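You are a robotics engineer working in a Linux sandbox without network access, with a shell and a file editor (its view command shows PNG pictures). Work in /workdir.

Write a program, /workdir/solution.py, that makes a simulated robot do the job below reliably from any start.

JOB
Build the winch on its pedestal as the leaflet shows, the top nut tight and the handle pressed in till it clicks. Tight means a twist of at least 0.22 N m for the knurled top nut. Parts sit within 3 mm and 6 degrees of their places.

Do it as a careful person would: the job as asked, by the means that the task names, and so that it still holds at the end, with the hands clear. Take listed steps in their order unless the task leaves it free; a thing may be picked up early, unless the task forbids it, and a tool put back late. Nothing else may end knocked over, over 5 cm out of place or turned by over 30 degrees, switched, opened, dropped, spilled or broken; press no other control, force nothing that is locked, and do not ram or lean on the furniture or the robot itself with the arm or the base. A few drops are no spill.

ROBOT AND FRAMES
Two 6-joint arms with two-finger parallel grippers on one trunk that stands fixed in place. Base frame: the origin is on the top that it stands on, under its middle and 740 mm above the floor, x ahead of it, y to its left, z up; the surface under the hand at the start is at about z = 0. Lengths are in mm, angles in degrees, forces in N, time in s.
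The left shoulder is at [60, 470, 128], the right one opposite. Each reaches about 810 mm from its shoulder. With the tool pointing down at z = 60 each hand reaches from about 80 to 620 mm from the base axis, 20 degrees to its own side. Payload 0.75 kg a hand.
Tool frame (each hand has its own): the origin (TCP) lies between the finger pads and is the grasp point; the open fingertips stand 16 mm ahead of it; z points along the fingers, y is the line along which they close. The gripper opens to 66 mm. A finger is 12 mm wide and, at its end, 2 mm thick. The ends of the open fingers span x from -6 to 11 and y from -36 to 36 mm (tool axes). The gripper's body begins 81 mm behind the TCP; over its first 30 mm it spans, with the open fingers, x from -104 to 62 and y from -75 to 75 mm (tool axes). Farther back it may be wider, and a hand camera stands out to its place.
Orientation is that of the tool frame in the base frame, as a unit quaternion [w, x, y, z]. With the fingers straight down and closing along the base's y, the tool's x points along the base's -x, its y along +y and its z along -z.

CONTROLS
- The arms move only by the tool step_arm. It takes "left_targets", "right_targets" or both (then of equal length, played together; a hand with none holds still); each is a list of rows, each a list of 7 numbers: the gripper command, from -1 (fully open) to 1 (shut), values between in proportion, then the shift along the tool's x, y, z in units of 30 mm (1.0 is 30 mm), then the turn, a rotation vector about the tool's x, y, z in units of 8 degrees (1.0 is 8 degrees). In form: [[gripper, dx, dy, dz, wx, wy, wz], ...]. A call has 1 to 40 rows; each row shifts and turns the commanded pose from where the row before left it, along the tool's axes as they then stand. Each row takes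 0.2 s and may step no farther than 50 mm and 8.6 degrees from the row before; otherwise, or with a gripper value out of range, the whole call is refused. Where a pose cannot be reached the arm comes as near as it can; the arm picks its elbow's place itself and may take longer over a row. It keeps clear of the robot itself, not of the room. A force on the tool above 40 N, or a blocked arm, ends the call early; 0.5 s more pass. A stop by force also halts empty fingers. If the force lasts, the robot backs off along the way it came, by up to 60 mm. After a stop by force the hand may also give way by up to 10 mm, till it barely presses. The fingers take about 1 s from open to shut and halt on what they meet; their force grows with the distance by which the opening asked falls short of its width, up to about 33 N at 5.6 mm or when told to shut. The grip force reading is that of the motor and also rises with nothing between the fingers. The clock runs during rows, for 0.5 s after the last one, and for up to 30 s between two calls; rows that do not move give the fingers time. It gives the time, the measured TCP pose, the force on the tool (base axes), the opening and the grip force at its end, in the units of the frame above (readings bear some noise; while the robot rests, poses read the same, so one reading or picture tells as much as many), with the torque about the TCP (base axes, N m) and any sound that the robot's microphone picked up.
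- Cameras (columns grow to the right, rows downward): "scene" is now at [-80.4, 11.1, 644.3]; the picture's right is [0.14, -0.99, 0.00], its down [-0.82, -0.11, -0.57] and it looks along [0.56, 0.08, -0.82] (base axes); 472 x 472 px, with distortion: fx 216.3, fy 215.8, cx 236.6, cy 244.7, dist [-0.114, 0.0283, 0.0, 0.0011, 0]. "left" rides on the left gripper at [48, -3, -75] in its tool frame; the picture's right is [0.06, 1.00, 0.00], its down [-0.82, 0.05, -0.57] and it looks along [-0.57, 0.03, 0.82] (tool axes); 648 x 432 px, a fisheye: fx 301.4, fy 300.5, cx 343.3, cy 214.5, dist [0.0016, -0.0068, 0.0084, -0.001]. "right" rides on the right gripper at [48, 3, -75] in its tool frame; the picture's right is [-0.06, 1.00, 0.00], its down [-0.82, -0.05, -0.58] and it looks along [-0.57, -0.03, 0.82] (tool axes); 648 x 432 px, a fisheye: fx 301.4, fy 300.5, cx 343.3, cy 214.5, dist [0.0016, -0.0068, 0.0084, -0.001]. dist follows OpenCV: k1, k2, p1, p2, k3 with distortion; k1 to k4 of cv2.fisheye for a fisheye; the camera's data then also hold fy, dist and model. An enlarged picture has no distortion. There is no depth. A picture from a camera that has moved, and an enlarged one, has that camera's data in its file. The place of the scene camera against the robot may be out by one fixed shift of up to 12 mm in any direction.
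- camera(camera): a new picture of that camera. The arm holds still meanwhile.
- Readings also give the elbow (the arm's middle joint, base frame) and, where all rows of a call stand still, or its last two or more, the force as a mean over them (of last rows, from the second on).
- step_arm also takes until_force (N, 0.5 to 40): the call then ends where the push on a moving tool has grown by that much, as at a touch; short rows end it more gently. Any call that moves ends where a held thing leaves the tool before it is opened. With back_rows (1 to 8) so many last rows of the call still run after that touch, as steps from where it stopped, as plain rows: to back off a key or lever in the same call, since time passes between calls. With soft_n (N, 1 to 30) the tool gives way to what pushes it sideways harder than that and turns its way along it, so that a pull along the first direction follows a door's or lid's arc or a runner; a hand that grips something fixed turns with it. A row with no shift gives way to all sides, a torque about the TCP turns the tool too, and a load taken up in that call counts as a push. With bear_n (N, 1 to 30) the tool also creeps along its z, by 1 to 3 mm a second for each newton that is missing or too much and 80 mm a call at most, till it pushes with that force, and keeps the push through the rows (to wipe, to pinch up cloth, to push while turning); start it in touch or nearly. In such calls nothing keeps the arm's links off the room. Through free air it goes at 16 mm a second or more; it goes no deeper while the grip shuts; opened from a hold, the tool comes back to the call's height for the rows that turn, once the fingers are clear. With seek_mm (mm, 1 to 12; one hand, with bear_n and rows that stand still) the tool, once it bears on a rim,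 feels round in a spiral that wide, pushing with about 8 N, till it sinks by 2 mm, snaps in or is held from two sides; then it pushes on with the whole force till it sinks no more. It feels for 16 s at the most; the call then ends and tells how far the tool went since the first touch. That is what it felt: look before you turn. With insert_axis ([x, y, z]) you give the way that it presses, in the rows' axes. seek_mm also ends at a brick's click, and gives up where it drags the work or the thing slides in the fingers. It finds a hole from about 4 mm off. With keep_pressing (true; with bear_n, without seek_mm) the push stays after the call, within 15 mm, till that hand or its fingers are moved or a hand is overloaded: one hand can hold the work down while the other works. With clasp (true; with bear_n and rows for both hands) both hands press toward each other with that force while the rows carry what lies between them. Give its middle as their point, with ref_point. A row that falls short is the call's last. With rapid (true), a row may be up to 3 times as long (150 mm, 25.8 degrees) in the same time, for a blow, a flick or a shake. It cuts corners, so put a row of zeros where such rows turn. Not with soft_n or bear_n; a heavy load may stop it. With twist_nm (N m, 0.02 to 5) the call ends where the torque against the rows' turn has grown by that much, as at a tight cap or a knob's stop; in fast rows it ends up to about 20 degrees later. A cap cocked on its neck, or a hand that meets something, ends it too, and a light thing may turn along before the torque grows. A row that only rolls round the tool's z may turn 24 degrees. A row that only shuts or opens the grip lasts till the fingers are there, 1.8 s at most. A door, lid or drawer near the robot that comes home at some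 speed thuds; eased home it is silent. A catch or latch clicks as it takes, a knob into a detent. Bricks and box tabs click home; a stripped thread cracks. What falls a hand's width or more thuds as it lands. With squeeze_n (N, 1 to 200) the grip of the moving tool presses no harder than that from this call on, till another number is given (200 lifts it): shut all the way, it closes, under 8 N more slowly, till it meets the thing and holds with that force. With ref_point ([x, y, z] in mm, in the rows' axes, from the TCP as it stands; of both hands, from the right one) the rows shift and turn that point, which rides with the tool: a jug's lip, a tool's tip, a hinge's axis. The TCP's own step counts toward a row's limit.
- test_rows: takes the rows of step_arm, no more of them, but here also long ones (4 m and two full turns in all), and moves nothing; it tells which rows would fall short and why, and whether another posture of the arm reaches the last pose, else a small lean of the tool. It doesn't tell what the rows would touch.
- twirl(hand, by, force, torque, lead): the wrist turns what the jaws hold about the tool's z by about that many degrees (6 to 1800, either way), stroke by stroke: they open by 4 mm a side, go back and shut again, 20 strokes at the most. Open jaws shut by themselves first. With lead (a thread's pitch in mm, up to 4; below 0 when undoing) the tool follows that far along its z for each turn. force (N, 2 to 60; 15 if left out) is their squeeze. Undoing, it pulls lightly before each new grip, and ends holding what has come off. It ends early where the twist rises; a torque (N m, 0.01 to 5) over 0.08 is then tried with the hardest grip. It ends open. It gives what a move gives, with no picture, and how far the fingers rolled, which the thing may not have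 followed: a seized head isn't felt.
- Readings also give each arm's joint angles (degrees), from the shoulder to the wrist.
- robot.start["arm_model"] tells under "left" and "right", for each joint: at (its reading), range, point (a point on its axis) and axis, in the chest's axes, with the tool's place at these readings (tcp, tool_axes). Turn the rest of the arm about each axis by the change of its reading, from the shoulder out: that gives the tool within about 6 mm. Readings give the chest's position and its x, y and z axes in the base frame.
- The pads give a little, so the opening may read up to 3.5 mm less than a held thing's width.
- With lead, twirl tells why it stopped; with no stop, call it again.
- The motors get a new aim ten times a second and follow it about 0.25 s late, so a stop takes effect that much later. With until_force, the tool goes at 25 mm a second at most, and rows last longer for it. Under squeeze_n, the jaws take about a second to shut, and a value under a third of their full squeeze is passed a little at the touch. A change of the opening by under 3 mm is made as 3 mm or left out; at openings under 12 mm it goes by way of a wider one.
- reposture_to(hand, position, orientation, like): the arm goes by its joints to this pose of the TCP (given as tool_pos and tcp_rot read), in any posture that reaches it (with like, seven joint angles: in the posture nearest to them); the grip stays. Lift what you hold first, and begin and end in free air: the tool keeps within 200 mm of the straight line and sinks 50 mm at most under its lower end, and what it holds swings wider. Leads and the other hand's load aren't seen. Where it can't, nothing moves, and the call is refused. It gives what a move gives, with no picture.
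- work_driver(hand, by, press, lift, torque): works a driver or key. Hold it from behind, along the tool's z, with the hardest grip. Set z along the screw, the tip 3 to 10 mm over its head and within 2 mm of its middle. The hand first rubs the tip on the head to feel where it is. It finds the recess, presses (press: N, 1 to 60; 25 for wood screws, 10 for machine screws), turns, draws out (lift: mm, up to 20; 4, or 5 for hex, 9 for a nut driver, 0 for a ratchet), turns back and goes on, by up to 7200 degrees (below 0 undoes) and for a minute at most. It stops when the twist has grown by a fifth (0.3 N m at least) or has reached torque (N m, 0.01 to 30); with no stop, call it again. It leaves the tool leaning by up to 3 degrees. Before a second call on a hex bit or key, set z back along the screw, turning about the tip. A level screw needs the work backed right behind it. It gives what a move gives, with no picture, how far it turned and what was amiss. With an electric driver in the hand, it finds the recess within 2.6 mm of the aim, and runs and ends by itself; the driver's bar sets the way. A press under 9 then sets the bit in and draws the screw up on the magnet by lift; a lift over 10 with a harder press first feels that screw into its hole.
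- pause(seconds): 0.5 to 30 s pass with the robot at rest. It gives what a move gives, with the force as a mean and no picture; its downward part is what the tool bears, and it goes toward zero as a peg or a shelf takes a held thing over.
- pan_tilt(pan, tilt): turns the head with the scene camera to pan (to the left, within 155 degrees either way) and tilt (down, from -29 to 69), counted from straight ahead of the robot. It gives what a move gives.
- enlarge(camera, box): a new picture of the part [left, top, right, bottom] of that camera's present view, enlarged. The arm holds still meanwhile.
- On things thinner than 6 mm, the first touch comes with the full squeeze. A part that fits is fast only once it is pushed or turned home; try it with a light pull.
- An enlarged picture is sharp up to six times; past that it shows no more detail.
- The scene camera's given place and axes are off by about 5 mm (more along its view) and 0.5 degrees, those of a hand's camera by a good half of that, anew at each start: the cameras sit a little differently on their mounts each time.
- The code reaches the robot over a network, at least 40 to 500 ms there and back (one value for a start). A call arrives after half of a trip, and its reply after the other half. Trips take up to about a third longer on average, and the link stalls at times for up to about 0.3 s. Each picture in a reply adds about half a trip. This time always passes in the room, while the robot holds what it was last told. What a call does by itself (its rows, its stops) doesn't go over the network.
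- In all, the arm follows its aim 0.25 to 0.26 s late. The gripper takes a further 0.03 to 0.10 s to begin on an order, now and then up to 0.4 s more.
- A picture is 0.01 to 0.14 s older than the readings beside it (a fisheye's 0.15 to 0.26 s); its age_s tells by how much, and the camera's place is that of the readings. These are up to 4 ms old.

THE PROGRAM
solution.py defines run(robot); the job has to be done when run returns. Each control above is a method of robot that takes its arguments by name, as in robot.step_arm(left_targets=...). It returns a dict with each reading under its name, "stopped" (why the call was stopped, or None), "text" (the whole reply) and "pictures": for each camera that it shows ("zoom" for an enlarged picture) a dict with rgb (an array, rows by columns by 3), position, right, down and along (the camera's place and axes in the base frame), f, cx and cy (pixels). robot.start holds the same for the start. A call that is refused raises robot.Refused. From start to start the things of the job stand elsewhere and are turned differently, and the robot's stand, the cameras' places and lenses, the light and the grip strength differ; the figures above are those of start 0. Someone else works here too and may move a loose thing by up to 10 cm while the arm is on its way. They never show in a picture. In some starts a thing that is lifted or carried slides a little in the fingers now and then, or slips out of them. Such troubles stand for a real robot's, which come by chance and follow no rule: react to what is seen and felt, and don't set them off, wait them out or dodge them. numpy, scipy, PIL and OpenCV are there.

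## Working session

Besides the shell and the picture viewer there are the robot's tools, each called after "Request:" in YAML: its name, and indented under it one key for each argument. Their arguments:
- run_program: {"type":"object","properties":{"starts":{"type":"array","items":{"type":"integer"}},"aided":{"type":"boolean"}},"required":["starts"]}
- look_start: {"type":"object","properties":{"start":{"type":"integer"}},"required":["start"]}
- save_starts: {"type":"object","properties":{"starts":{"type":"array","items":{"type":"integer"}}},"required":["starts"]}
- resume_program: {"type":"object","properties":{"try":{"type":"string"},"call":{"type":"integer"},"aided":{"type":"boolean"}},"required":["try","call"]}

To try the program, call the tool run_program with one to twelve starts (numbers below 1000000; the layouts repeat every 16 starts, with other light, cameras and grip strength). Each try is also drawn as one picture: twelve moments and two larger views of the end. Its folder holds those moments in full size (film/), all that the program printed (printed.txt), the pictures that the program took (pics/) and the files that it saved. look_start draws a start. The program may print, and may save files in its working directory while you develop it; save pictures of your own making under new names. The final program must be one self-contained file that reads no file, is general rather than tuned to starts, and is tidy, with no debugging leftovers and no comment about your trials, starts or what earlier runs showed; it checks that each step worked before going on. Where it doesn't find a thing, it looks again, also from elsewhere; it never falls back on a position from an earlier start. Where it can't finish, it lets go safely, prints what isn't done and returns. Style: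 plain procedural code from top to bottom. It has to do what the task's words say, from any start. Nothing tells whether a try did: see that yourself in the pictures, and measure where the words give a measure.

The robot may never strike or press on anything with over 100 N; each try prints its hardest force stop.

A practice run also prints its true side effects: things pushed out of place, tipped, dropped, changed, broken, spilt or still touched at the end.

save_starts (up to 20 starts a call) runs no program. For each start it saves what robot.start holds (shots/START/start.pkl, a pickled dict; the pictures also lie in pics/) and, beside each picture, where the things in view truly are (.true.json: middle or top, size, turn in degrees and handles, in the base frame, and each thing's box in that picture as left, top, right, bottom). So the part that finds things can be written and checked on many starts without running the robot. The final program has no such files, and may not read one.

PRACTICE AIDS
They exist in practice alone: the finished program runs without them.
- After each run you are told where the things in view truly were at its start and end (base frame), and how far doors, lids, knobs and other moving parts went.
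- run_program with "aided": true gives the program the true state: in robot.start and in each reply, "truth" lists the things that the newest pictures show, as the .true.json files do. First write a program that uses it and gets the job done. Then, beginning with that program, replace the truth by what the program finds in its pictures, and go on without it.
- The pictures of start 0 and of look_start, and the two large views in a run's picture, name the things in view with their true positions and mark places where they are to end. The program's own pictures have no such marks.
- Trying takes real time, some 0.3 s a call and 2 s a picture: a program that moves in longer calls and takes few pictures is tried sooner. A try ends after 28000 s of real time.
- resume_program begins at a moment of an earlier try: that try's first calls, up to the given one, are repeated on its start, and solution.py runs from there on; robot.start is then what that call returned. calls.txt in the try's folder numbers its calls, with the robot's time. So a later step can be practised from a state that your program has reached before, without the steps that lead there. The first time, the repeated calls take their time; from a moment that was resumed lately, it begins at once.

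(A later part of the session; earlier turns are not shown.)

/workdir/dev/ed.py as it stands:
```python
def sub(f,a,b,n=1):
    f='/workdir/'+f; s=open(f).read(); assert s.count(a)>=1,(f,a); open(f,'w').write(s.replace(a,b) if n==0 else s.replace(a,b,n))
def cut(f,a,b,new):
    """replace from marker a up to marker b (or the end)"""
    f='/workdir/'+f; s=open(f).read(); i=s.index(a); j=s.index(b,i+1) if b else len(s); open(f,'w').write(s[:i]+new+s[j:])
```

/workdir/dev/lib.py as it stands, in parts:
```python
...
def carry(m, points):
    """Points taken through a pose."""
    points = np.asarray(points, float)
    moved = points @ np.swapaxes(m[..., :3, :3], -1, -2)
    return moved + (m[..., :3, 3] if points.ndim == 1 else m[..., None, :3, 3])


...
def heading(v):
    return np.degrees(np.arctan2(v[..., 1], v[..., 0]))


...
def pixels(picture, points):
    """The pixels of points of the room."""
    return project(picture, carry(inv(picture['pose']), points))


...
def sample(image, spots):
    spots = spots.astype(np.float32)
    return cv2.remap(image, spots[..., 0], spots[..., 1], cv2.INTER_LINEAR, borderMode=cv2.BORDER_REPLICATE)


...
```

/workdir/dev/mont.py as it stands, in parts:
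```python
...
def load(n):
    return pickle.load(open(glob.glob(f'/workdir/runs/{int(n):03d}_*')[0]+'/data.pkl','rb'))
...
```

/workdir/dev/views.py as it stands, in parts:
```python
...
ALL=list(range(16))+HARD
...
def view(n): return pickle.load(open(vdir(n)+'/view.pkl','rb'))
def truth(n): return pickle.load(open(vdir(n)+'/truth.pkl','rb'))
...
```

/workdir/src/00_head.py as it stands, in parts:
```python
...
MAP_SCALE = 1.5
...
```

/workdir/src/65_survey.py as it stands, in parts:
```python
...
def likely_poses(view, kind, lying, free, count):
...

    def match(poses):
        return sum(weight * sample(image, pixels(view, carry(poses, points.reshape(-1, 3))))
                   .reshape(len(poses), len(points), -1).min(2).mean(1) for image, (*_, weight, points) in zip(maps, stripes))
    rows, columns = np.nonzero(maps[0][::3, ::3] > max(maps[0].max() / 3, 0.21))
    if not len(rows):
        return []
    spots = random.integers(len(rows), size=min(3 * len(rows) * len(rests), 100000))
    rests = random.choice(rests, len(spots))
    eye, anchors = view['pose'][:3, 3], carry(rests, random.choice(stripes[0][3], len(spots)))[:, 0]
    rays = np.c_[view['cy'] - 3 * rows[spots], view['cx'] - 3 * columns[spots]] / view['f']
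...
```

```bash
cd /workdir && cat src/80_handle.py
```

```text
# ---------------------------------------------------------------- taking and putting

def face(h, point, distances=(150, 190), elevations=(85, 70, 55), near=None, unlike=()):
    """Takes an open hand to where its camera looks at a point from close by, in a posture near the one given and
    from none of some places."""
    ARM[h]['grip'] = -1.0
    options = viewing_poses(h, point, 66, distances, elevations)
    for eye in unlike:
        options = options[norm(camera_pose(h, options)[:, :3, 3] - eye, axis=1) > 0.5 * distances[0]]
    if not len(options):
        raise Trouble('the %s camera cannot get a look' % h)
    eyes = camera_pose(h, options)[:, :3, 3] - point
    steep = eyes[:, 2] / norm(eyes, axis=1)
    near = ARM[h]['q'] if near is None else near
    travel(h, options[(abs(options - near).max(1) / 100 - 3 * steep + norm(eyes, axis=1) / 200).argmin()])


def examine(h, thing, search):
    """Measures a resting part from where the hand is. Tells whether it is there."""
    found, share = refined([picture_of(h, thing, search + 4)], thing, search)
    if share > 0.4:
        thing['pose'] = found
    return share > 0.4


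def hold(h, thing, holds):
    """Notes what a hand holds, and its pose in the hand's frame."""
    balls = part_balls(thing['kind'])
    ARM[h].update(thing=thing, holds=holds, load=np.c_[carry(holds, balls[:, :3]), balls[:, 3]],
                  weight=KINDS[thing['kind']].get('weight', 0.05))
    thing.update(state='held', hand=h)


def part_with(h, at, state):
    """Notes that a hand no longer holds its part, and where that is."""
    ARM[h]['thing'].update(pose=at, state=state)
    ARM[h].update(thing=None, load=None, weight=0, bias=np.zeros(6))


def open_up(h, kind):
    """Lets go and draws the hand back."""
    set_fingers(h, min(KINDS[kind]['width'] + 9, 66))
    glide(h, backed_off(kind, hand_pose(h), 30), 0.3)


def expect(h, thing, search):
    if not examine(h, thing, search) and thing['state'] == 'loose':
        thing['state'] = 'lost'
        raise Trouble('the %s is not where it was' % thing['kind'])


def grasp(h, thing, plan):
    """Shuts a hand on a resting part."""
    kind = thing['kind']

    def goal(back=0):
        return backed_off(kind, thing['pose'] @ plan['spin'] @ plan['grip'], back)
    ARM[h]['grip'] = 1 - opening_for(kind) / 33
    travel(h, joints_for(h, goal(30)))
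    expect(h, thing, 4)
    glide(h, goal(KINDS[kind]['bite'] + 5))
    settle(h, goal(KINDS[kind]['bite'] + 4), (3, 0, 14), 1.5, 2, tries=3)
    glide(h, goal(1.5))
    settle(h, goal(), (3, 0, 14), 0.7, 0.7, 1.0)
    note('at grip', *DBG['settle'])  #D
    set_fingers(h, 0)
    note('gripped', kind, ARM[h]['width'], ARM[h]['reply'][h + '_finger_force'], gap(goal(), hand_pose(h)))  #D
    if not (-9 if kind == 'handle' else -4.5) < ARM[h]['width'] - KINDS[kind]['width'] < 3.5:
        open_up(h, kind)
        raise Trouble('the fingers did not shut well on the %s' % kind)


def take(h, thing, plan):
    kind = thing['kind']
    park(OTHER[h])
    face(h, carry(thing['pose'], grip_point(kind)), (260, 320) if kind == 'handle' else (150, 190),
         near=joints_for(h, thing['pose'] @ plan['spin'] @ plan['grip']))
    expect(h, thing, 10)
    grasp(h, thing, plan)
    thing['pose'] = thing['pose'] @ plan['spin']
    holds = inv(hand_pose(h)) @ thing['pose']
    hold(h, thing, shift(0, -carry(holds, grip_point(kind))[1], 0) @ holds)
    glide(h, shift(0, 0, lift_for(kind)) @ hand_pose(h), 0.3)


def check_hold(h, thing):
    """Measures where a part sits in the fingers now."""
    alike = KINDS[thing['kind']].get('alike', 0)
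    pads = inv(ARM[h]['holds']) @ shift(3, 0, 10)
    variants = pads @ about(1, np.arange(-12, 13, 2)) @ inv(pads) if thing['kind'] == 'handle' else about(2, [0])
    found, share = measure([picture_of(h, thing, 6)], thing, [3, 3, 3, 3, 3, 3 if alike else 0.01], 3,
                           about(2, np.arange(-10, 12, 2.5)) if thing['kind'] == 'gear' else variants)
    if share > 0.4:
        hold(h, thing, inv(hand_pose(h)) @ found)
    return share


def sight_seat(h, step, seat):
    """A seat as this arm sees it from here, measured by the edges round about it."""
    carrier = built(step['on'])
    point = carry(seat, (0, 0, min(step['clear'], POST_TOP - seat[2, 3])))
    around = np.vstack([circle(30, z, point[:2], 12)[:, :3] for z in (point[2] + 5, point[2] - 15)])
    picture = snap(h, carry(inv(camera_pose(h, ARM[h]['q'])), around), 0)
    found, share = measure([picture], carrier, [4, 4, 3, 0.5, 0.5, 0.5 if carrier is JOB['base'] else 4], 4,
                           pivot=carry(inv(carrier['pose']), point))
    if share < 0.35:
        return seat
    moved = found @ inv(carrier['pose'])
    return shift(*carry(moved, point) - point) @ seat @ about(2, heading(moved[:, 0]))


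def spot(h, thing):
    """The other hand's camera looks from two sides at how a held part stands to the one that it goes over."""
    g, kind = OTHER[h], thing['kind']
    below = built(KINDS[kind]['over'])
    mouth = carry(below['pose'], grip_point(below['kind']))
    top = carry(pose_of(thing), (0, 0, height_of(kind)))[2]
    around = np.vstack([circle(radius_of(kind) + 26, z, mouth[:2], 12)[:, :3] for z in (mouth[2] - 25, top + 6)])
    set_fingers(g, 66)
    options = viewing_poses(g, around.mean(0), 66, np.array((150, 220)) + (top - mouth[2]) / 2, (8, 18, 28, 38), 12)
    rays = camera_pose(g, options)[:, :3, 3] - mouth
    holder = arm_balls(h, ARM[h]['q'][None], ARM[h]['width'])[0]
    cost = np.array([100.0 * ((cdist(mouth + np.outer(np.linspace(0.2, 1, 17), ray), holder[:, :3]) - holder[:, 3]).min() < 25)
                     for ray in rays]) + norm(rays, axis=1) / 100 + rays[:, 2] / 100
    across = abs(np.sin(np.radians(heading(rays)[:, None] - heading(rays))))
    far = abs(options[:, None] - options).max(2) + abs(options - ARM[g]['q']).max(1)[:, None]
    pictures = []
    for k in np.unravel_index((cost[:, None] + cost + far / 100 - 8 * across).argmin(), across.shape) if len(rays) else ():
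        travel(g, options[k])
        picture = snap(g, carry(inv(camera_pose(g, ARM[g]['q'])), around), 0)
        found, share = measure([picture], below, [4, 4, 4, 0.01, 0.01, 0.01], 5)
        if share > 0.4:
            picture['pose'] = below['pose'] @ inv(found) @ picture['pose']
            pictures.append(picture)
    if pictures:
        found, share = measure(pictures, thing, [4, 4, 4, 2, 3, 2 if 'alike' in KINDS[kind] else 0.01], 8,
                               within=radius_of(kind) + 1)
        if share > 0.3:
            hold(h, thing, inv(hand_pose(h)) @ found)


def press_handle(h, thing, seat):
    """The other hand presses on the head of the held handle, harder and harder. Tells whether it clicked."""
    g = OTHER[h]
    arm, tip = ARM[g], (3, 0, 16)
    score, goal = press_option(g, thing, seat, ARM[h]['q'])
    if score < -60:
        raise Trouble('no room to press the handle')
    set_fingers(g, 0)
    travel(g, joints_for(g, shift(0, 0, 35) @ goal))
    glide(g, shift(0, 0, 19) @ goal)
    settle(g, shift(0, 0, 18) @ goal, tip, 1, 2, 2, 5)
    hover, rest, JOB['clicked'] = arm['aim'], arm['force'][2], False
    for depth in range(4, 110, 4):
        stopped = play(g, [solve_chain(g, shift(0, 0, -depth) @ chain(g, hover)[2])] * 2)
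        note('  push', depth, gap(goal, hand_pose(g), tip)[:3], arm['force'], ARM[h]['force'], gap(seat, pose_of(thing))[:3])  #D
        on_rim = gap(goal, hand_pose(g), tip)[2] > 7
        if stopped or JOB['clicked'] or arm['force'][2] - rest > (20 if on_rim else 42):
            break
    play(g, spaced(g, [arm['aim'], hover], 0.3) + [hover] * 2)
    glide(g, shift(0, 0, 45) @ goal)
    return JOB['clicked']


def press_down(h, goal, point, tries=4):
    """Lowers the hand toward a pose, pushing no more than lightly. Returns how far short it stays."""
    arm = ARM[h]
    free = arm['bias']
    rate = slopes(lambda q: carry(hand_pose(h, q), point), arm['q'])[1]
    for attempt in range(tries):
        short = gap(goal, hand_pose(h), point)[2]
        if short < 0.8:
            break
        creep(h, shift(0, 0, max(short - 3, 0)) @ goal, point, np.array([0.5, 0.5, 0.7, 0.8, 0.8, 0.8]))
        wound = rate @ (arm['bias'] - free)
        arm['bias'] = free + (arm['bias'] - free) * min(1, 2.5 / (norm(wound) + 1e-9))
        note('  press', gap(goal, hand_pose(h), point), wound, ARM[h]['force'])  #D
    short = gap(goal, hand_pose(h), point)[2]
    if short > 1.5:
        arm['bias'] = free
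    return short


def slide_down(h, goal, point):
    """Lowers the hand to a pose in stages, easing it on where it sticks. Returns how far short it stays."""
    short = gap(goal, hand_pose(h), point)[2]
    while short > 5:
        stage = shift(0, 0, max(short - 15, 2)) @ goal
        glide(h, stage, 0.15)
        note('  slide', gap(stage, hand_pose(h), point), ARM[h]['reply'][h + '_force'])  #D
        if gap(stage, hand_pose(h), point)[2] > 4 and press_down(h, stage, point) > 4:
            return gap(goal, hand_pose(h), point)[2]
        short = gap(goal, hand_pose(h), point)[2]
    return press_down(h, goal, point)


def put_in(h, thing, step, plan):
    """Brings a held part over its seat, looks, and lowers it; where it does not enter, it tries round about."""
    arm, kind = ARM[h], thing['kind']
    seat = nominal = seat_of(step) @ about(2, plan['seat_spin'])
    entry, mouth = step['entry'], (0, 0, step['clear'] - step['entry'] if kind != 'ring' else 0)

    def hand_at(height, aside=(0, 0)):
        return shift(*aside, height) @ seat @ inv(arm['holds'])
    travel(h, joints_for(h, hand_at(step['clear'] + 14)))
    depth = max(entry - 5, plan['release']) if kind != 'handle' else 0
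    for attempt, aside in enumerate(SEARCH_PATTERN if kind != 'handle' else SEARCH_PATTERN[:1] * 4):
        if attempt in (0, 1, 2, 8) or kind == 'handle':
            if attempt:
                glide(h, hand_at(step['clear'] + 12), 0.3)
            check_hold(h, thing)
            if 'over' in KINDS[kind]:
                settle(h, hand_at(step['clear'] + 9), arm['holds'][:3, 3], 2, 3, 1, 4)
                spot(h, thing)
            else:
                seat = sight_seat(h, step, nominal)
            if step['clear'] > entry:
                settle(h, hand_at(step['clear'] + 10), arm['holds'][:3, 3], 1.5, 3, 1, 4)
                slide_down(h, hand_at(entry + 6), arm['holds'][:3, 3])
        glide(h, hand_at(entry + 4, aside), 0.3)
        point = carry(arm['holds'], mouth)
        settle(h, hand_at(entry + 2.5, aside), point, 0.4, 1.2, 0.7)
        note('over', *DBG['settle'])  #D
        if press_down(h, hand_at(depth, aside), point, 6 + 4 * (kind == 'handle')) < 1.5 or kind == 'handle':
            if kind != 'handle' or press_handle(h, thing, seat):
                break
    else:
        glide(h, hand_at(step['clear'] + 14), 0.3)
        raise Trouble('the %s does not go in' % kind)
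    note('in at attempt', attempt)  #D
    if depth > plan['release'] + 1:
        slide_down(h, hand_at(plan['release'], aside), point)
    part_with(h, nominal, 'built')
    thing['step'] = step
    open_up(h, kind)


def set_down(h, at):
    """Sets what a hand holds down at a resting pose."""
    arm, thing = ARM[h], ARM[h]['thing']
    travel(h, joints_for(h, shift(0, 0, lift_for(thing['kind'])) @ at @ inv(arm['holds'])))
    check_hold(h, thing)
    goal, foot = at @ inv(arm['holds']), arm['holds'][:3, 3]
    glide(h, shift(0, 0, 7 + 2 * at[2, 3]) @ goal, 0.3)
    settle(h, shift(0, 0, 5 + 2 * at[2, 3]) @ goal, foot, 1.5, 1.5, 1, 5)
    slide_down(h, shift(0, 0, -1) @ goal, foot)
    part_with(h, shift(*(pose_of(thing) - at)[:2, 3], 0) @ at, 'loose')
    open_up(h, thing['kind'])


# ---------------------------------------------------------------- checking and turning built parts

def turn_in_thought(thing, angle):
    """Notes that a built part, with what it carries, has turned about its axis."""
    change = thing['pose'] @ about(2, angle) @ inv(thing['pose'])
    for other in JOB['things']:
        if other is thing or other['state'] == 'built' and other['step']['on'] == thing['kind']:
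            other['pose'] = change @ other['pose']


def inspect(h, thing):
    """Tells whether a built part is on its seat, and notes how it is turned there."""
    kind, seat = thing['kind'], thing['pose']
    point, eyes = carry(seat, grip_point(kind)), []
    for attempt in range(4):
        if attempt or kind in ('drum', 'handle'):
            face(h, point, (260, 320) if kind == 'handle' else (170, 220), (75, 60, 45), unlike=eyes)
        eyes.append(camera_pose(h, ARM[h]['q'])[:3, 3])
        seen = examine(h, thing, 6 if kind == 'drum' else 4)
        off, thing['pose'] = gap(seat, thing['pose']), seat
        note('inspect', kind, seen, off)  #D
        if seen and norm(off[:3]) < 5:
            turn_in_thought(thing, off[5] * (kind in ('drum', 'feeder', 'handle')))
            return True
    return False


def stroke(thing, angle, lead=0, **options):
    """Grips a built part and turns it toward an angle, following a thread's lead. Returns the hand, how far it
    turned, and whether it was stopped."""
    plan = stroke_plan(thing, angle)
    note_plan(thing, plan)  #D
    h, seat = plan['hand'], thing['pose']
    park(OTHER[h])
    try:
        grasp(h, thing, plan)
    except Trouble:
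        JOB['tried'].append(plan)
        raise
    finally:
        axis, thing['pose'] = thing['pose'], seat
    start, angles = hand_pose(h), np.linspace(0, plan['angle'], 2 + int(abs(plan['angle']) / 5))[1:]
    way = shift(0, 0, lead * angles / 360) @ axis @ about(2, angles) @ inv(axis) @ start
    stopped = follow(h, joints_for(h, way), 0.5, 2, **options)
    turned = gap(start, hand_pose(h))[5]
    note('stroke', thing['kind'], plan['angle'], turned, stopped, ARM[h]['force'], ARM[h]['reply'][h + '_moment'])  #D
    turn_in_thought(thing, turned)
    open_up(h, thing['kind'])
    return h, turned, bool(stopped)


def turn_to(thing, wanted):
    """Turns a built part till its pictures show that it heads this way on the pedestal."""
    share = KINDS[thing['kind']]['alike'] / 360
    for attempt in range(8):
        angle = wrap((wanted - heading((inv(JOB['pedestal']) @ thing['pose'])[:, 0])) / share) * share
        if abs(angle) < 1.5 + 0.3 * attempt:
            return
        if not inspect(stroke(thing, angle)[0], thing):
            raise Trouble('the %s is not seen on its seat' % thing['kind'])
    raise Trouble('the %s does not turn to its place' % thing['kind'])


def tighten(nut):
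    """Screws the nut down, stroke by stroke, till the twist stops the hand and stops it again at once."""
    stops = 0
    for attempt in range(40):
        h, turned, stopped = stroke(nut, -40 if stops else -130, THREAD_LEAD, twist_nm=NUT_TWIST)
        height = max(nut['pose'][2, 3] + THREAD_LEAD * turned / 360, NUT_TIGHT)
        nut['pose'] = shift(0, 0, height - nut['pose'][2, 3]) @ nut['pose']
        stops = stops + 1 if stopped else 0
        if stops > 1 and abs(turned) < 20:
            nut['pose'] = shift(0, 0, NUT_TIGHT - height) @ nut['pose']
            if inspect(h, nut):
                return
    raise Trouble('the nut does not get tight')


# ---------------------------------------------------------------- the steps

def ways_in(thing, step):
    """The ways in which a hand can put a part in. The drum is turned if its pocket is out of reach."""
    places, carrier = place_options(thing, step), built(step['on'])
    for angle in [sign * size for size in range(20, 180, 15) for sign in (1, -1)] * (not places and step['on'] == 'drum'):
        turn_in_thought(carrier, angle)
        best = max([place['score'] for place in place_options(thing, step)], default=0)
        turn_in_thought(carrier, -angle)
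        if best > 6:
            turn_to(carrier, heading((inv(JOB['pedestal']) @ carrier['pose'])[:, 0]) + angle)
            return place_options(thing, step)
    return places


def fit_part(step):
    """Takes a part of the step's kind, by way of a better place if need be, and puts it on its seat."""
    kind = step['kind']
    for attempt in range(3):
        loose = [thing for thing in JOB['things'] if thing['kind'] == kind and thing['state'] == 'loose']
        if not loose:
            raise Trouble('no %s is to be seen' % kind)
        places = ways_in(loose[0], step)
        plans = [(direct_plan(thing, thing['pose'], places), thing) for thing in loose]
        if not any(plan for plan, _ in plans):
            plans = [(relay_plan(thing, places), thing) for thing in loose[:2]]
        if not any(plan for plan, _ in plans):
            raise Trouble('no way to bring the %s in' % kind)
        plan, thing = max((p for p in plans if p[0]), key=lambda p: p[0]['score'])
        note_plan(thing, plan)  #D
        h = plan['hand']
        JOB['tried'].append(plan)
        take(h, thing, plan)
        if 'relay' in plan:
            set_down(h, plan['relay'])
            JOB['tried'].pop()
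            continue
        put_in(h, thing, step, plan)
        if not inspect(h, thing):
            thing['state'] = 'lost'
            raise Trouble('the %s is not on its seat' % kind)
        return
    raise Trouble('no way to bring the %s in' % kind)
```

```bash
cd /workdir && cat dev/sv1.py dev/sv2.py dev/sv3.py dev/svall.sh dev/views.py t/aid.py t/m7.py dev/debug.py build.py; ls runs | tail -50; ls t dev
```

```text
import sys; sys.path.insert(0,'/workdir/dev')
from lib import *
from views import *
import lib
def setup(n):
    v=view(n); P=truth(n)[1]; v['rgb']=v['rgb'].astype(np.float32); v['n']=0
    JOB.clear(); JOB.update(pedestal=P,things=[],base=dict(kind='pedestal',pose=P,state='built'),furniture={})
    JOB['fixtures']=pedestal_blocks()+[block(0,0,55,40)]+[block(60,y,r,z) for y in (470,-470) for r,z in ((104,20),(70,110))]; JOB['keep out']=[]
    return v,P
if __name__=='__main__':
  for n in ALL:
    v,P=setup(n); free=free_pixels(v); s='%6d'%n
    for kind in ('leaflet','rack','stand'):
        t0=time.time(); F=likely_poses(v,kind,False,free,8); at,m=F[0]; r=inv(P)@at
        s+=' | %s %4.0f %4.0f %4.0f m %.2f %.2f %.1fs'%(kind,*r[:2,3],heading(r[:,0]),m,max([f[1] for f in F if norm(gap(f[0],at))>25]+[0]),time.time()-t0)
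        JOB['fixtures']+=[[*carry(at,(b[0],b[1],0))[:2],heading(at[:,0]),*b[3:]] for b in FURNITURE[kind]]; free=free_pixels(v)
    print(s,flush=True)
import sys; sys.path.insert(0,'/workdir/dev')
from sv1 import *
DBG['draw']=False; os.makedirs('/tmp/sv',exist_ok=True); os.chdir('/tmp/sv')
def draw(v,name):
    im=(255*(v['rgb']/255.)**.75).astype(np.uint8)[:,:,::-1].copy(); fr=free_pixels(v,known_blocks())|2*strange_pixels(v)
    im[cv2.morphologyEx(fr,cv2.MORPH_GRADIENT,np.ones((2,2),np.uint8))>0]=(0,255,255)
    for t in JOB['things']:
        if t['state']!='lost':
            E=part_edges(t['kind'],carry(inv(t['pose']),v['pose'][:3,3])); u=pixels(v,carry(t['pose'],E[:,:3]))
            for x in u: cv2.circle(im,(int(x[0]*16),int(x[1]*16)),14,(255,0,255),-1,cv2.LINE_AA,4)
            cv2.putText(im,'%s %.2f'%(t['kind'],t.get('merit',0)),(int(u[:,0].max()),int(u[:,1].min())),0,0.6,(255,255,255),2)
    cv2.imwrite(name,im)
if __name__=='__main__':
  for n in map(int,sys.argv[1:]) if sys.argv[1:] else ALL:
    v,P=setup(n); JOB['things']=[dict(kind=s['kind'],state='lost',pose=np.eye(4)) for s in STEPS]
    DBG['log']=open('log%d.txt'%n,'w'); DBG['t0']=t0=time.time(); recognise(v); s='%d %.0fs'%(n,time.time()-t0)
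    for k,off in (('rack',(116,-145)),('stand',(132,189))):
        if k in JOB['furniture']:
            r=inv(P)@JOB['furniture'][k]
            if norm(r[:2,3]-off)>5 or abs(heading(r[:,0]))>2.5: s+=' | %s OFF %s %.0f'%(k,r[:2,3].round(),heading(r[:,0]))
    s+=' | missing '+','.join([k for k in FURNITURE if missing(k)]+[t['kind'] for t in JOB['things'] if t['state']=='lost'])
    T=things(n); kinds={t[0] for t in T if sum(x[0]==t[0] for x in T)==sum(x['kind']==t[0] for x in STEPS)}
    for t in JOB['things']:
        if t['kind']=='handle' and t['state']=='loose': s+=' | H %s %s %.2f'%(carry(inv(P)@t['pose'],[(0,0,0),(KNOB,0,122)]).round().tolist(),round(lean_of(t['pose'])),t['merit'])
    for t in JOB['things']:
        if t['state']=='loose' and t['kind'] in kinds:
            c=carry(t['pose'],(17*(t['kind']=='feeder'),0,height_of(t['kind'])/2)); d,x=min([(norm(c[:2]-x[1][:2]),x) for x in T if x[0]==t['kind']],key=lambda a:a[0])
            dy=wrap(heading(t['pose'][:,0])-x[2]+90*(t['kind']=='feeder'))
            if d>6 or t['kind'] in('pawl','feeder') and abs(dy)>20: s+=' | %s %s d %.0f yaw %.0f m %.2f lean %.0f'%(t['kind'],c[:2].round(),d,dy,t['merit'],lean_of(t['pose']))
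    print(s,flush=True); draw(v,'%d.jpg'%n); pickle.dump((JOB['things'],JOB['furniture']),open('%d.pkl'%n,'wb'))
import sys; sys.path.insert(0,'/workdir/dev')
from sv2 import *
def crop(v,at,txt):
    E=part_edges('handle',carry(inv(at),v['pose'][:3,3])); u=pixels(v,carry(at,E[:,:3])); c=np.clip(((u.min(0)+u.max(0))/2-220).astype(int),0,9999)
    im=(255*(v['rgb'][c[1]:c[1]+440,c[0]:c[0]+440]/255.)**.7).astype(np.uint8)[:,:,::-1].copy()
    for x in u-c: cv2.circle(im,(int(x[0]*16),int(x[1]*16)),12,(255,0,255),-1,cv2.LINE_AA,4)
    cv2.putText(im,txt,(3,18),0,.6,(0,255,255),2); return im
if __name__=='__main__':
  ims=[]
  for n in map(int,sys.argv[1:]):
    v,P=setup(n); F=likely_poses(v,'handle',False,free_pixels(v,[]),8)
    ims.append(crop(v,F[0][0],'%d %.2f'%(n,F[0][1])))
  cv2.imwrite('/workdir/v/a.png',np.vstack([np.hstack(ims[i:i+4]) for i in range(0,len(ims),4)]))
cd /workdir; (python dev/sv2.py 0 1 33 2 901234 3 70707 4 789012 5 6 > /tmp/o1 2>&1 & python dev/sv2.py 7 8 9 10 11 12 13 14 606 15 30303 > /tmp/o2 2>&1; wait); cat /tmp/o1 /tmp/o2
import pickle,glob,numpy as np
HARD=[30303,789012,901234,606,33,70707]
ALL=list(range(16))+HARD
def vdir(n): return sorted(glob.glob(f'/workdir/runs/02[567]_start{n}')+glob.glob(f'/workdir/runs/035_start{n}'))[-1]
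def view(n): return pickle.load(open(vdir(n)+'/view.pkl','rb'))
def truth(n): return pickle.load(open(vdir(n)+'/truth.pkl','rb'))
PED={0:(380,100),1:(330,50),2:(330,-50),3:(380,0),4:(380,200),5:(380,0),6:(330,50),7:(330,150),8:(380,100),9:(280,100),10:(380,100),11:(330,150),12:(330,100),13:(330,50),14:(380,0),15:(380,0)}
NAMES={'gear pin':'pin','drum washer':'washer','roller cage':'cage','stripper ring':'ring','feeder arm':'feeder','knurled top nut':'nut','lock-in handle':'handle'}
def things(n):
    """truth in the mosaic's frame: kind, centre, yaw, tilt, foot"""
    T,P,_=truth(n); out=[]; yaw=np.degrees(np.arctan2(P[1,0],P[0,0]))
    for t in T:
        c=P[:3,:3]@(np.array(t['centre'])-[*PED[n%16],0])+P[:3,3]
        out.append((NAMES.get(t['name'],t['name']),c,t['yaw']+yaw,t['tilt'],t['foot_top_z'][0]))
    return out
NAMES={'gear pin':'pin','drum washer':'washer','roller cage':'cage','stripper ring':'ring','feeder arm':'feeder','knurled top nut':'nut'}
def truth_pedestal(robot):
    tr={t['name']:t for t in robot.start['truth']}
    ped=np.round((np.array(tr['drum washer']['centre'])+[-115,304,0]-[330,0,0])/50)*50+[330,0,0]
    JOB['pedestal']=shift(ped[0],ped[1],0); x,y=ped[:2]
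    JOB['fixtures']=pedestal_blocks()+[block(x+335,y+6,5,270,0,95,215),block(-40,0,60,700),block(60,470,90,170),block(60,-470,90,170),block(300,0,5,120,0,600,800)]
    return ped
def truth_things(truth):
    JOB['things']=[]
    for t in truth:
        k=NAMES.get(t['name'],t['name'])
        if k in KINDS:
            M=shift(t['centre'][0],t['centre'][1],t['foot_top_z'][0])@about(2,t['yaw'])
            if k=='feeder': M=M@about(2,-90)@shift(-17,0,0)
            JOB['things'].append(dict(kind=k,pose=M,state='loose'))
        elif 'handle' in k: JOB['fixtures'].append(block(*t['centre'][:2],18,t['foot_top_z'][1],t['yaw'],100))
    x,y=JOB['pedestal'][:2,3]+(115,-304)
    JOB['fixtures']+=[block(x,y+114,1,17,0,27,69),block(x,y,1,6,0,27,45),block(x,y+13,1,12,0,27,3),block(x,y-10,1,12,0,27,3),block(x,y+159,16,40)]
def show_truth(robot,h,names):
    T=robot.camera(camera=h).get('truth')
    for t in T:
        if NAMES.get(t['name'],t['name']) in names and norm(np.array(t['centre'][:2])-JOB['pedestal'][:2,3])<100: note('TRUTH',t['name'],np.array(t['centre'])-JOB['pedestal'][:3,3],t['yaw'],t['tilt'],t['foot_top_z'])
def save_state(name='state.pkl'):
    pickle.dump(({h:dict(ARM[h],reply=None) for h in HANDS},{k:v for k,v in JOB.items() if k not in('robot','hook')},DBG['t']),open(name,'wb'))
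def load_state(robot,path):
    A,J,_=pickle.load(open(path,'rb')); JOB.update(J,robot=robot)
    JOB.setdefault('tried',[])
    for h in HANDS: ARM[h]=dict(dict(thing=None,weight=0,bias=np.zeros(6)),**A[h])
    for t in JOB['things']: t.setdefault('step',dict(on='pedestal'))
    if 'left_tool_pos' in robot.start: take_readings(robot.start)
def quick_start(robot,path):
    """no calibration: take it from an earlier run of the same start"""
    wake_up(robot); truth_pedestal(robot); JOB['base']=dict(kind='pedestal',pose=JOB['pedestal'],state='built')
    for h in HANDS: park(h)
    A,J,_=pickle.load(open(path,'rb')); JOB.update(J,robot=robot); JOB['fixtures']+=[block(60,470,90,170),block(60,-470,90,170)]
    for h in HANDS: ARM[h].update({k:A[h][k] for k in('errors','knowledge','sightings','eye','eye_doubt','mount')})
def refresh(robot,kind):
    """aided stand-in for re-finding"""
    for tilt,pan in ((58,0),(58,40),(58,-40)):
        robot.pan_tilt(pan=pan,tilt=tilt)
        for t in robot.camera(camera='scene')['truth']:
            if NAMES.get(t['name'],t['name'])==kind:
                th=[x for x in JOB['things'] if x['kind']==kind and x['state']!='built'][0]
                note('REFRESH',t)
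                M=shift(*t['centre'][:2],0)@about(2,t['yaw'])
                if kind=='feeder': M=M@about(2,-90)@shift(-17,0,0)
                th.update(pose=M,state='loose'); return
def run(robot):
    wake_up(robot); DBG['keep']=False
    robot_blocks=[block(-40,0,60,700),block(60,470,90,170),block(60,-470,90,170)]
    JOB['fixtures']=robot_blocks+[block(300,0,5,190,0,600,800),block(750,0,5,280,0,250,800)]
    for h in HANDS: park(h)
    find_pedestal()
    view=overview('scene',(-90,760),(-660,700),290); view['rgb']=view['rgb'].round().astype(np.uint8)
    pickle.dump(view,open('view.pkl','wb')); cv2.imwrite('view.jpg',view['rgb'][:,:,::-1])
    pickle.dump((robot.start['truth'],JOB['pedestal'],JOB['head_error']),open('truth.pkl','wb'))
import numpy as np, pickle, time, os, sys, cv2
np.set_printoptions(precision=2,suppress=True,linewidth=220)
DBG={'pics':[],'log':None,'t':0,'n':0,'truth':None,'calls':0,'keep':True,'fits':0}
def _sol():
    f=sys._getframe(2)
    return f.f_globals
def note(*a):
    if DBG['log'] is None: DBG['log']=open('log.txt','a'); DBG['t0']=time.time()
    print('[%4d %4.0f p%d]'%(DBG['t'],time.time()-DBG['t0'],DBG['n']),*[np.round(x,2) if isinstance(x,(float,np.floating)) else x for x in a],file=DBG['log'],flush=True)
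def note_call(h,reply):
    DBG['t']=reply['time_s']; DBG['calls']+=1
    if reply['stopped']: note('STOPPED',h,reply['stopped'],'|',reply['text'][:300])
    for l in reply['text'].split('\n'):
        if l and not l.startswith(('time_s','left_','right_','chest ','head pan','left joints allow','right joints allow')): note('TEXT',l[:400])
def note_settle(h,k,miss):
    DBG['settle']=(k,miss)
    if DBG.get('verbose'): note('  settle',k,miss)
def note_picture(p,reply):
    p['n']=DBG['n']; DBG['n']+=1
    if reply.get('truth'): DBG['truth']=reply['truth']; p['truth']=reply['truth']
    if DBG['keep']:
        os.makedirs('pk',exist_ok=True); pickle.dump(p,open('pk/%03d.pkl'%p['n'],'wb'))
def note_fit(p,seen,edges_from,tag=''):
    g=sys._getframe(1).f_globals
    if not DBG.get('draw',True): return
    E=edges_from(np.linalg.inv(seen)[:3,3],p); u=g['project'](p,g['carry'](seen,E[:,:3])); ok=g['uncovered'](p,u)
    im=p.setdefault('drawn',(255*(p['rgb']/255.)**.7).astype(np.uint8)[:,:,::-1].copy())
    for x,k in zip(u,ok):
        if np.abs(x).max()<5000: cv2.circle(im,(int(x[0]*16),int(x[1]*16)),14,(255,0,255) if k else (0,0,255),-1,cv2.LINE_AA,4)
    cv2.putText(im,'%d %s'%(p['n'],tag),(3,16),0,0.6,(0,255,255),1,cv2.LINE_AA)
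    os.makedirs('fit',exist_ok=True); cv2.imwrite('fit/%03d.jpg'%p['n'],im,[cv2.IMWRITE_JPEG_QUALITY,90])
def note_plan(thing,plan):
    g=plan['grip']; lean=np.degrees(np.arctan2(g[2,0],-g[2,2]))
    note('PLAN',thing['kind'],thing['pose'][:3,3],plan['hand'],'lean %.0f score %.1f'%(lean,plan['score']),{k:float(v) for k,v in plan.items() if k in('angle','seat_spin','release')},plan['relay'][:2,3] if 'relay' in plan else '')
def note_creep(h,change,moved,bias):
    if DBG.get('verbose'): note('    creep',change,moved,bias)
"""python build.py [main.py] [--final]: joins src/NN_*.py (and a test main) into solution.py"""
import sys,glob
final='--final' in sys.argv; mains=[a for a in sys.argv[1:] if not a.startswith('--')]
txt=''.join(open(f).read() for f in sorted(glob.glob('/workdir/src/[0-9]*.py')))
if final: txt=''.join(l for l in txt.splitlines(True) if not l.rstrip().endswith('#D')).rstrip()+'\n'
else:
    txt=txt.replace('from debug import *','import sys; sys.path.insert(0,"/workdir/dev")\nimport debug, importlib; importlib.reload(debug)\nfrom debug import *')
    open('/workdir/dev/lib.py','w').write(txt)
    txt+=''.join(open(m).read()+'\n' for m in mains)
open('/workdir/solution.py','w').write(txt); compile(txt,'solution.py','exec'); print(len(txt.splitlines()),'lines')
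007_start2
008_start0
008_start2
008_start7
009_start0
010_start0
011_start0
012_start2
012_start3
012_start4
013_start2
014_start2
015_start2
016_start2
017_start2
018_start2
019_start2
020_start2
021_start2
022_start2
023_start2
024_start2
025_start12
025_start9
026_start0
026_start1
026_start2
026_start3
026_start4
026_start5
026_start6
027_start10
027_start11
027_start13
027_start14
027_start15
027_start7
027_start8
028_start2
029_start2
030_start2
031_start2
032_start2
033_start2
035_start30303
035_start33
035_start606
035_start70707
035_start789012
035_start901234
dev:
__pycache__
base.py
callof.py
debug.py
ed.py
err1.py
err2.py
fake.py
fing.py
fix1.py
fm.py
fr1.py
fr2.py
h1.py
kin.py
lag1.py
ld.py
lib.py
m7.py
mont.py
mot.py
ped1.py
ped2.pkl
ped2.py
ped_cams.pkl
pnp0.py
r4.py
s1.py
s2.py
sec2.py
sect.py
sv1.py
sv2.py
sv3.py
svall.sh
tone1.py
trk.py
views.py

t:
aid.py
first
m1.py
m10.py
m2.py
m3.py
m4.py
m5.py
m6.py
m7.py
m8.py
m9.py
```

```bash
cd /workdir && python - <<'E'
import sys; sys.path.insert(0,'dev')
from ed import *
f='src/65_survey.py'
sub(f,'''    def match(poses):
        return sum(weight * sample(image, pixels(view, carry(poses, points.reshape(-1, 3))))
                   .reshape(len(poses), len(points), -1).min(2).mean(1) for image, (*_, weight, points) in zip(maps, stripes))
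''','''    def match(poses):
        total = 0
        for image, (colour, half, weight, points) in zip(maps, stripes):
            spots = pixels(view, carry(poses, points.reshape(-1, 3)) + (0, 0, half * (colour == 'steel' and kind == 'handle')))
            if colour == 'red' and half:
                weight = weight * np.minimum(0.4 + norm(spots[:, -1] - spots[:, 0], axis=1) / (80 * MAP_SCALE), 1.3)
            total = total + weight * sample(image, spots).reshape(len(poses), len(points), -1).min(2).mean(1)
        return total
''')
E
python build.py && python dev/sv3.py 0 1 3 70707 5 7 11 14
```

```text
1934 lines
```

View /workdir/v/a.png

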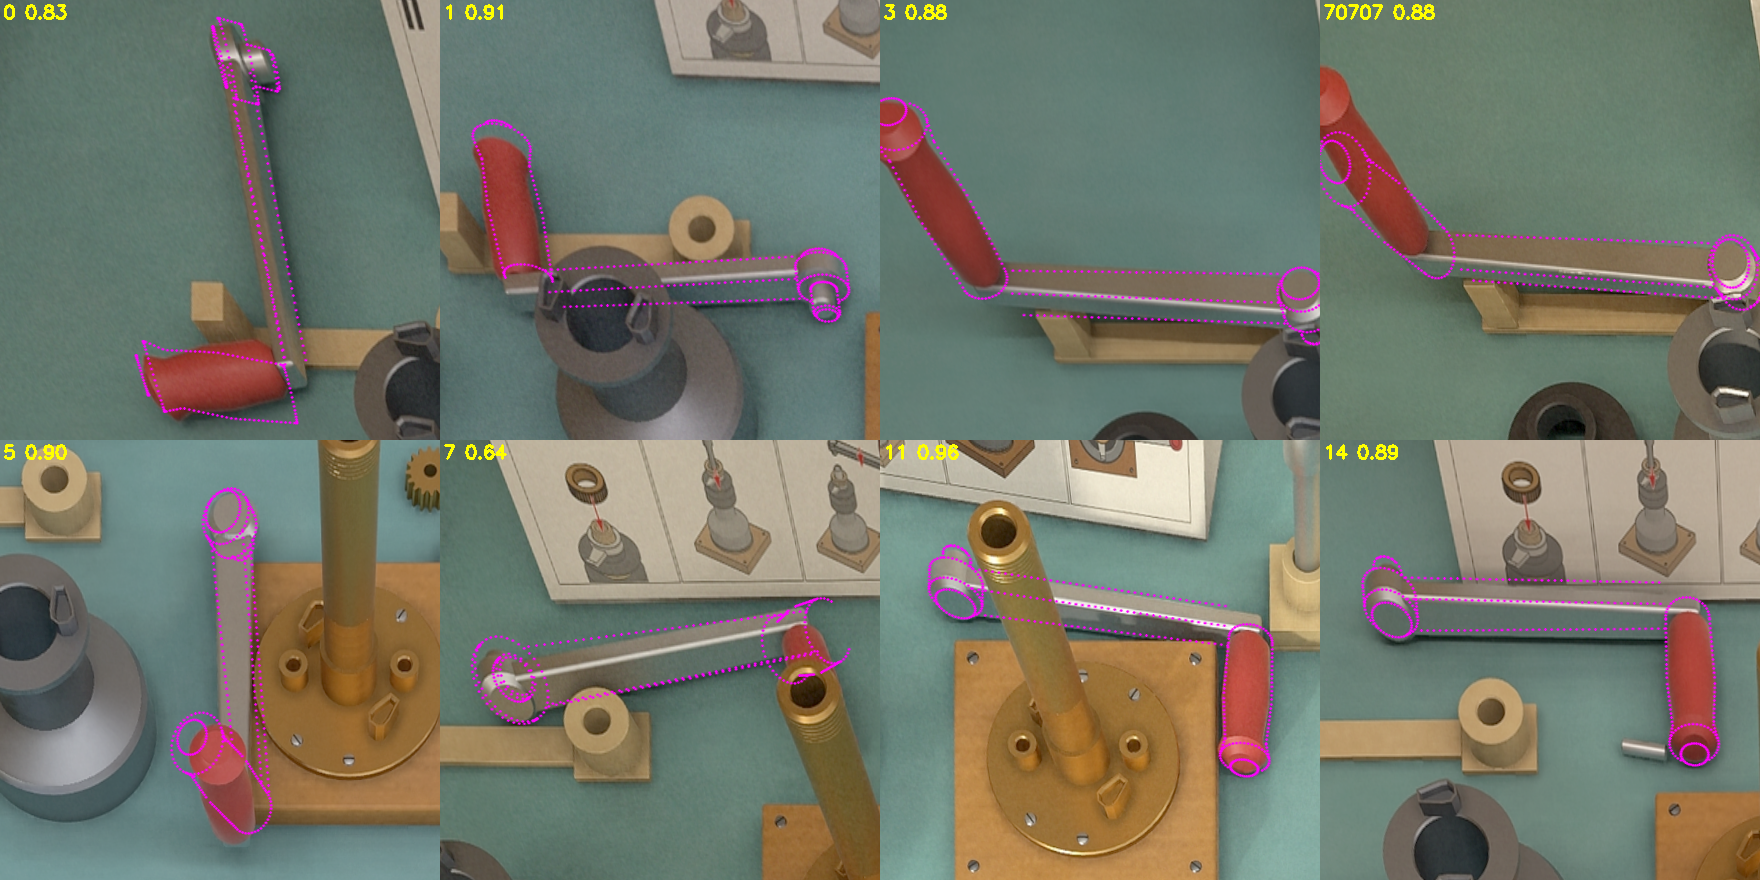

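```bash
cd /workdir && python - <<'E'
import sys; sys.path.insert(0,'dev')
from sv1 import *
import pickle
for n in ALL:
    T,F=pickle.load(open('/tmp/sv/%d.pkl'%n,'rb')); P=truth(n)[1]
    v=view(n); rgb=v['rgb']
    print(n, P[:2,3].round(), [(k,(inv(P)@a)[:2,3].round().tolist(),round(heading((inv(P)@a)[:,0]))) for k,a in F.items()], 'clipped %.2f'%(rgb.max(2)>=250).mean())
a=cv2.imread('/tmp/sv/30303.jpg'); b=cv2.imread('/tmp/sv/606.jpg')
cv2.imwrite('v/a.png',cv2.resize(np.vstack([a,b]),None,fx=.6,fy=.6,interpolation=cv2.INTER_AREA))
E
```

```text
0 [388.  96.] [('leaflet', [216.0, 8.0], -2), ('rack', [116.0, -145.0], -1), ('stand', [145.0, 191.0], 8)] clipped 0.00
1 [337.  44.] [('leaflet', [249.0, 6.0], -2), ('rack', [115.0, -145.0], 0), ('stand', [144.0, 191.0], 6)] clipped 0.00
2 [323. -40.] [('leaflet', [248.0, 4.0], 0), ('rack', [117.0, -145.0], -1), ('stand', [131.0, 186.0], 0)] clipped 0.00
3 [375.   0.] [('leaflet', [204.0, -48.0], 1), ('rack', [116.0, -146.0], 0), ('stand', [134.0, 187.0], 2)] clipped 0.00
4 [380. 207.] [('leaflet', [254.0, -19.0], -1), ('rack', [117.0, -146.0], -1), ('stand', [128.0, 187.0], 0)] clipped 0.00
5 [379.   4.] [('leaflet', [220.0, -3.0], 3), ('rack', [116.0, -146.0], 0), ('stand', [131.0, 188.0], 0)] clipped 0.00
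6 [332.  55.] [('leaflet', [243.0, 87.0], 0), ('rack', [115.0, -145.0], 0), ('stand', [132.0, 189.0], 0)] clipped 0.00
7 [332. 152.] [('leaflet', [234.0, 21.0], 1), ('rack', [115.0, -144.0], 0), ('stand', [132.0, 189.0], 0)] clipped 0.00
8 [387. 100.] [('leaflet', [218.0, -1.0], 6), ('rack', [115.0, -143.0], -1), ('stand', [132.0, 191.0], 0)] clipped 0.00
9 [287.  93.] [('leaflet', [210.0, -105.0], 9), ('rack', [114.0, -145.0], 0), ('stand', [132.0, 192.0], 0)] clipped 0.00
10 [379. 103.] [('leaflet', [226.0, 18.0], 1), ('rack', [115.0, -145.0], 0), ('stand', [130.0, 190.0], 0)] clipped 0.00
11 [331. 159.] [('leaflet', [199.0, 133.0], -9), ('rack', [115.0, -144.0], 0), ('stand', [132.0, 192.0], 0)] clipped 0.00
12 [317.  96.] [('leaflet', [231.0, -24.0], -1), ('rack', [115.0, -145.0], 0), ('stand', [134.0, 191.0], 1)] clipped 0.00
13 [315.  53.] [('leaflet', [239.0, -33.0], -3), ('rack', [115.0, -145.0], 1), ('stand', [131.0, 189.0], 0)] clipped 0.00
14 [382.  -9.] [('leaflet', [223.0, -3.0], 1), ('rack', [116.0, -147.0], 0), ('stand', [132.0, 189.0], 0)] clipped 0.00
15 [373.  -2.] [('leaflet', [237.0, 36.0], 0), ('rack', [115.0, -146.0], -1), ('stand', [130.0, 187.0], -1)] clipped 0.02
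30303 [372.   0.] [('rack', [267.0, 732.0], 41), ('stand', [131.0, 365.0], 180)] clipped 0.77
789012 [369. 208.] [('leaflet', [253.0, -21.0], -1), ('rack', [117.0, -146.0], -1), ('stand', [130.0, 187.0], 1)] clipped 0.00
901234 [336. -40.] [('leaflet', [248.0, 5.0], 0), ('rack', [118.0, -145.0], -1), ('stand', [131.0, 186.0], 1)] clipped 0.01
606 [382.  -9.] [('leaflet', [222.0, -3.0], 1), ('rack', [116.0, -146.0], 0), ('stand', [131.0, 187.0], 0)] clipped 0.00
33 [330.  43.] [('leaflet', [245.0, 6.0], -2), ('rack', [116.0, -145.0], -1), ('stand', [142.0, 192.0], 9)] clipped 0.00
70707 [381.   3.] [('leaflet', [202.0, -47.0], 1), ('rack', [116.0, -146.0], 0), ('stand', [135.0, 186.0], 2)] clipped 0.02
```

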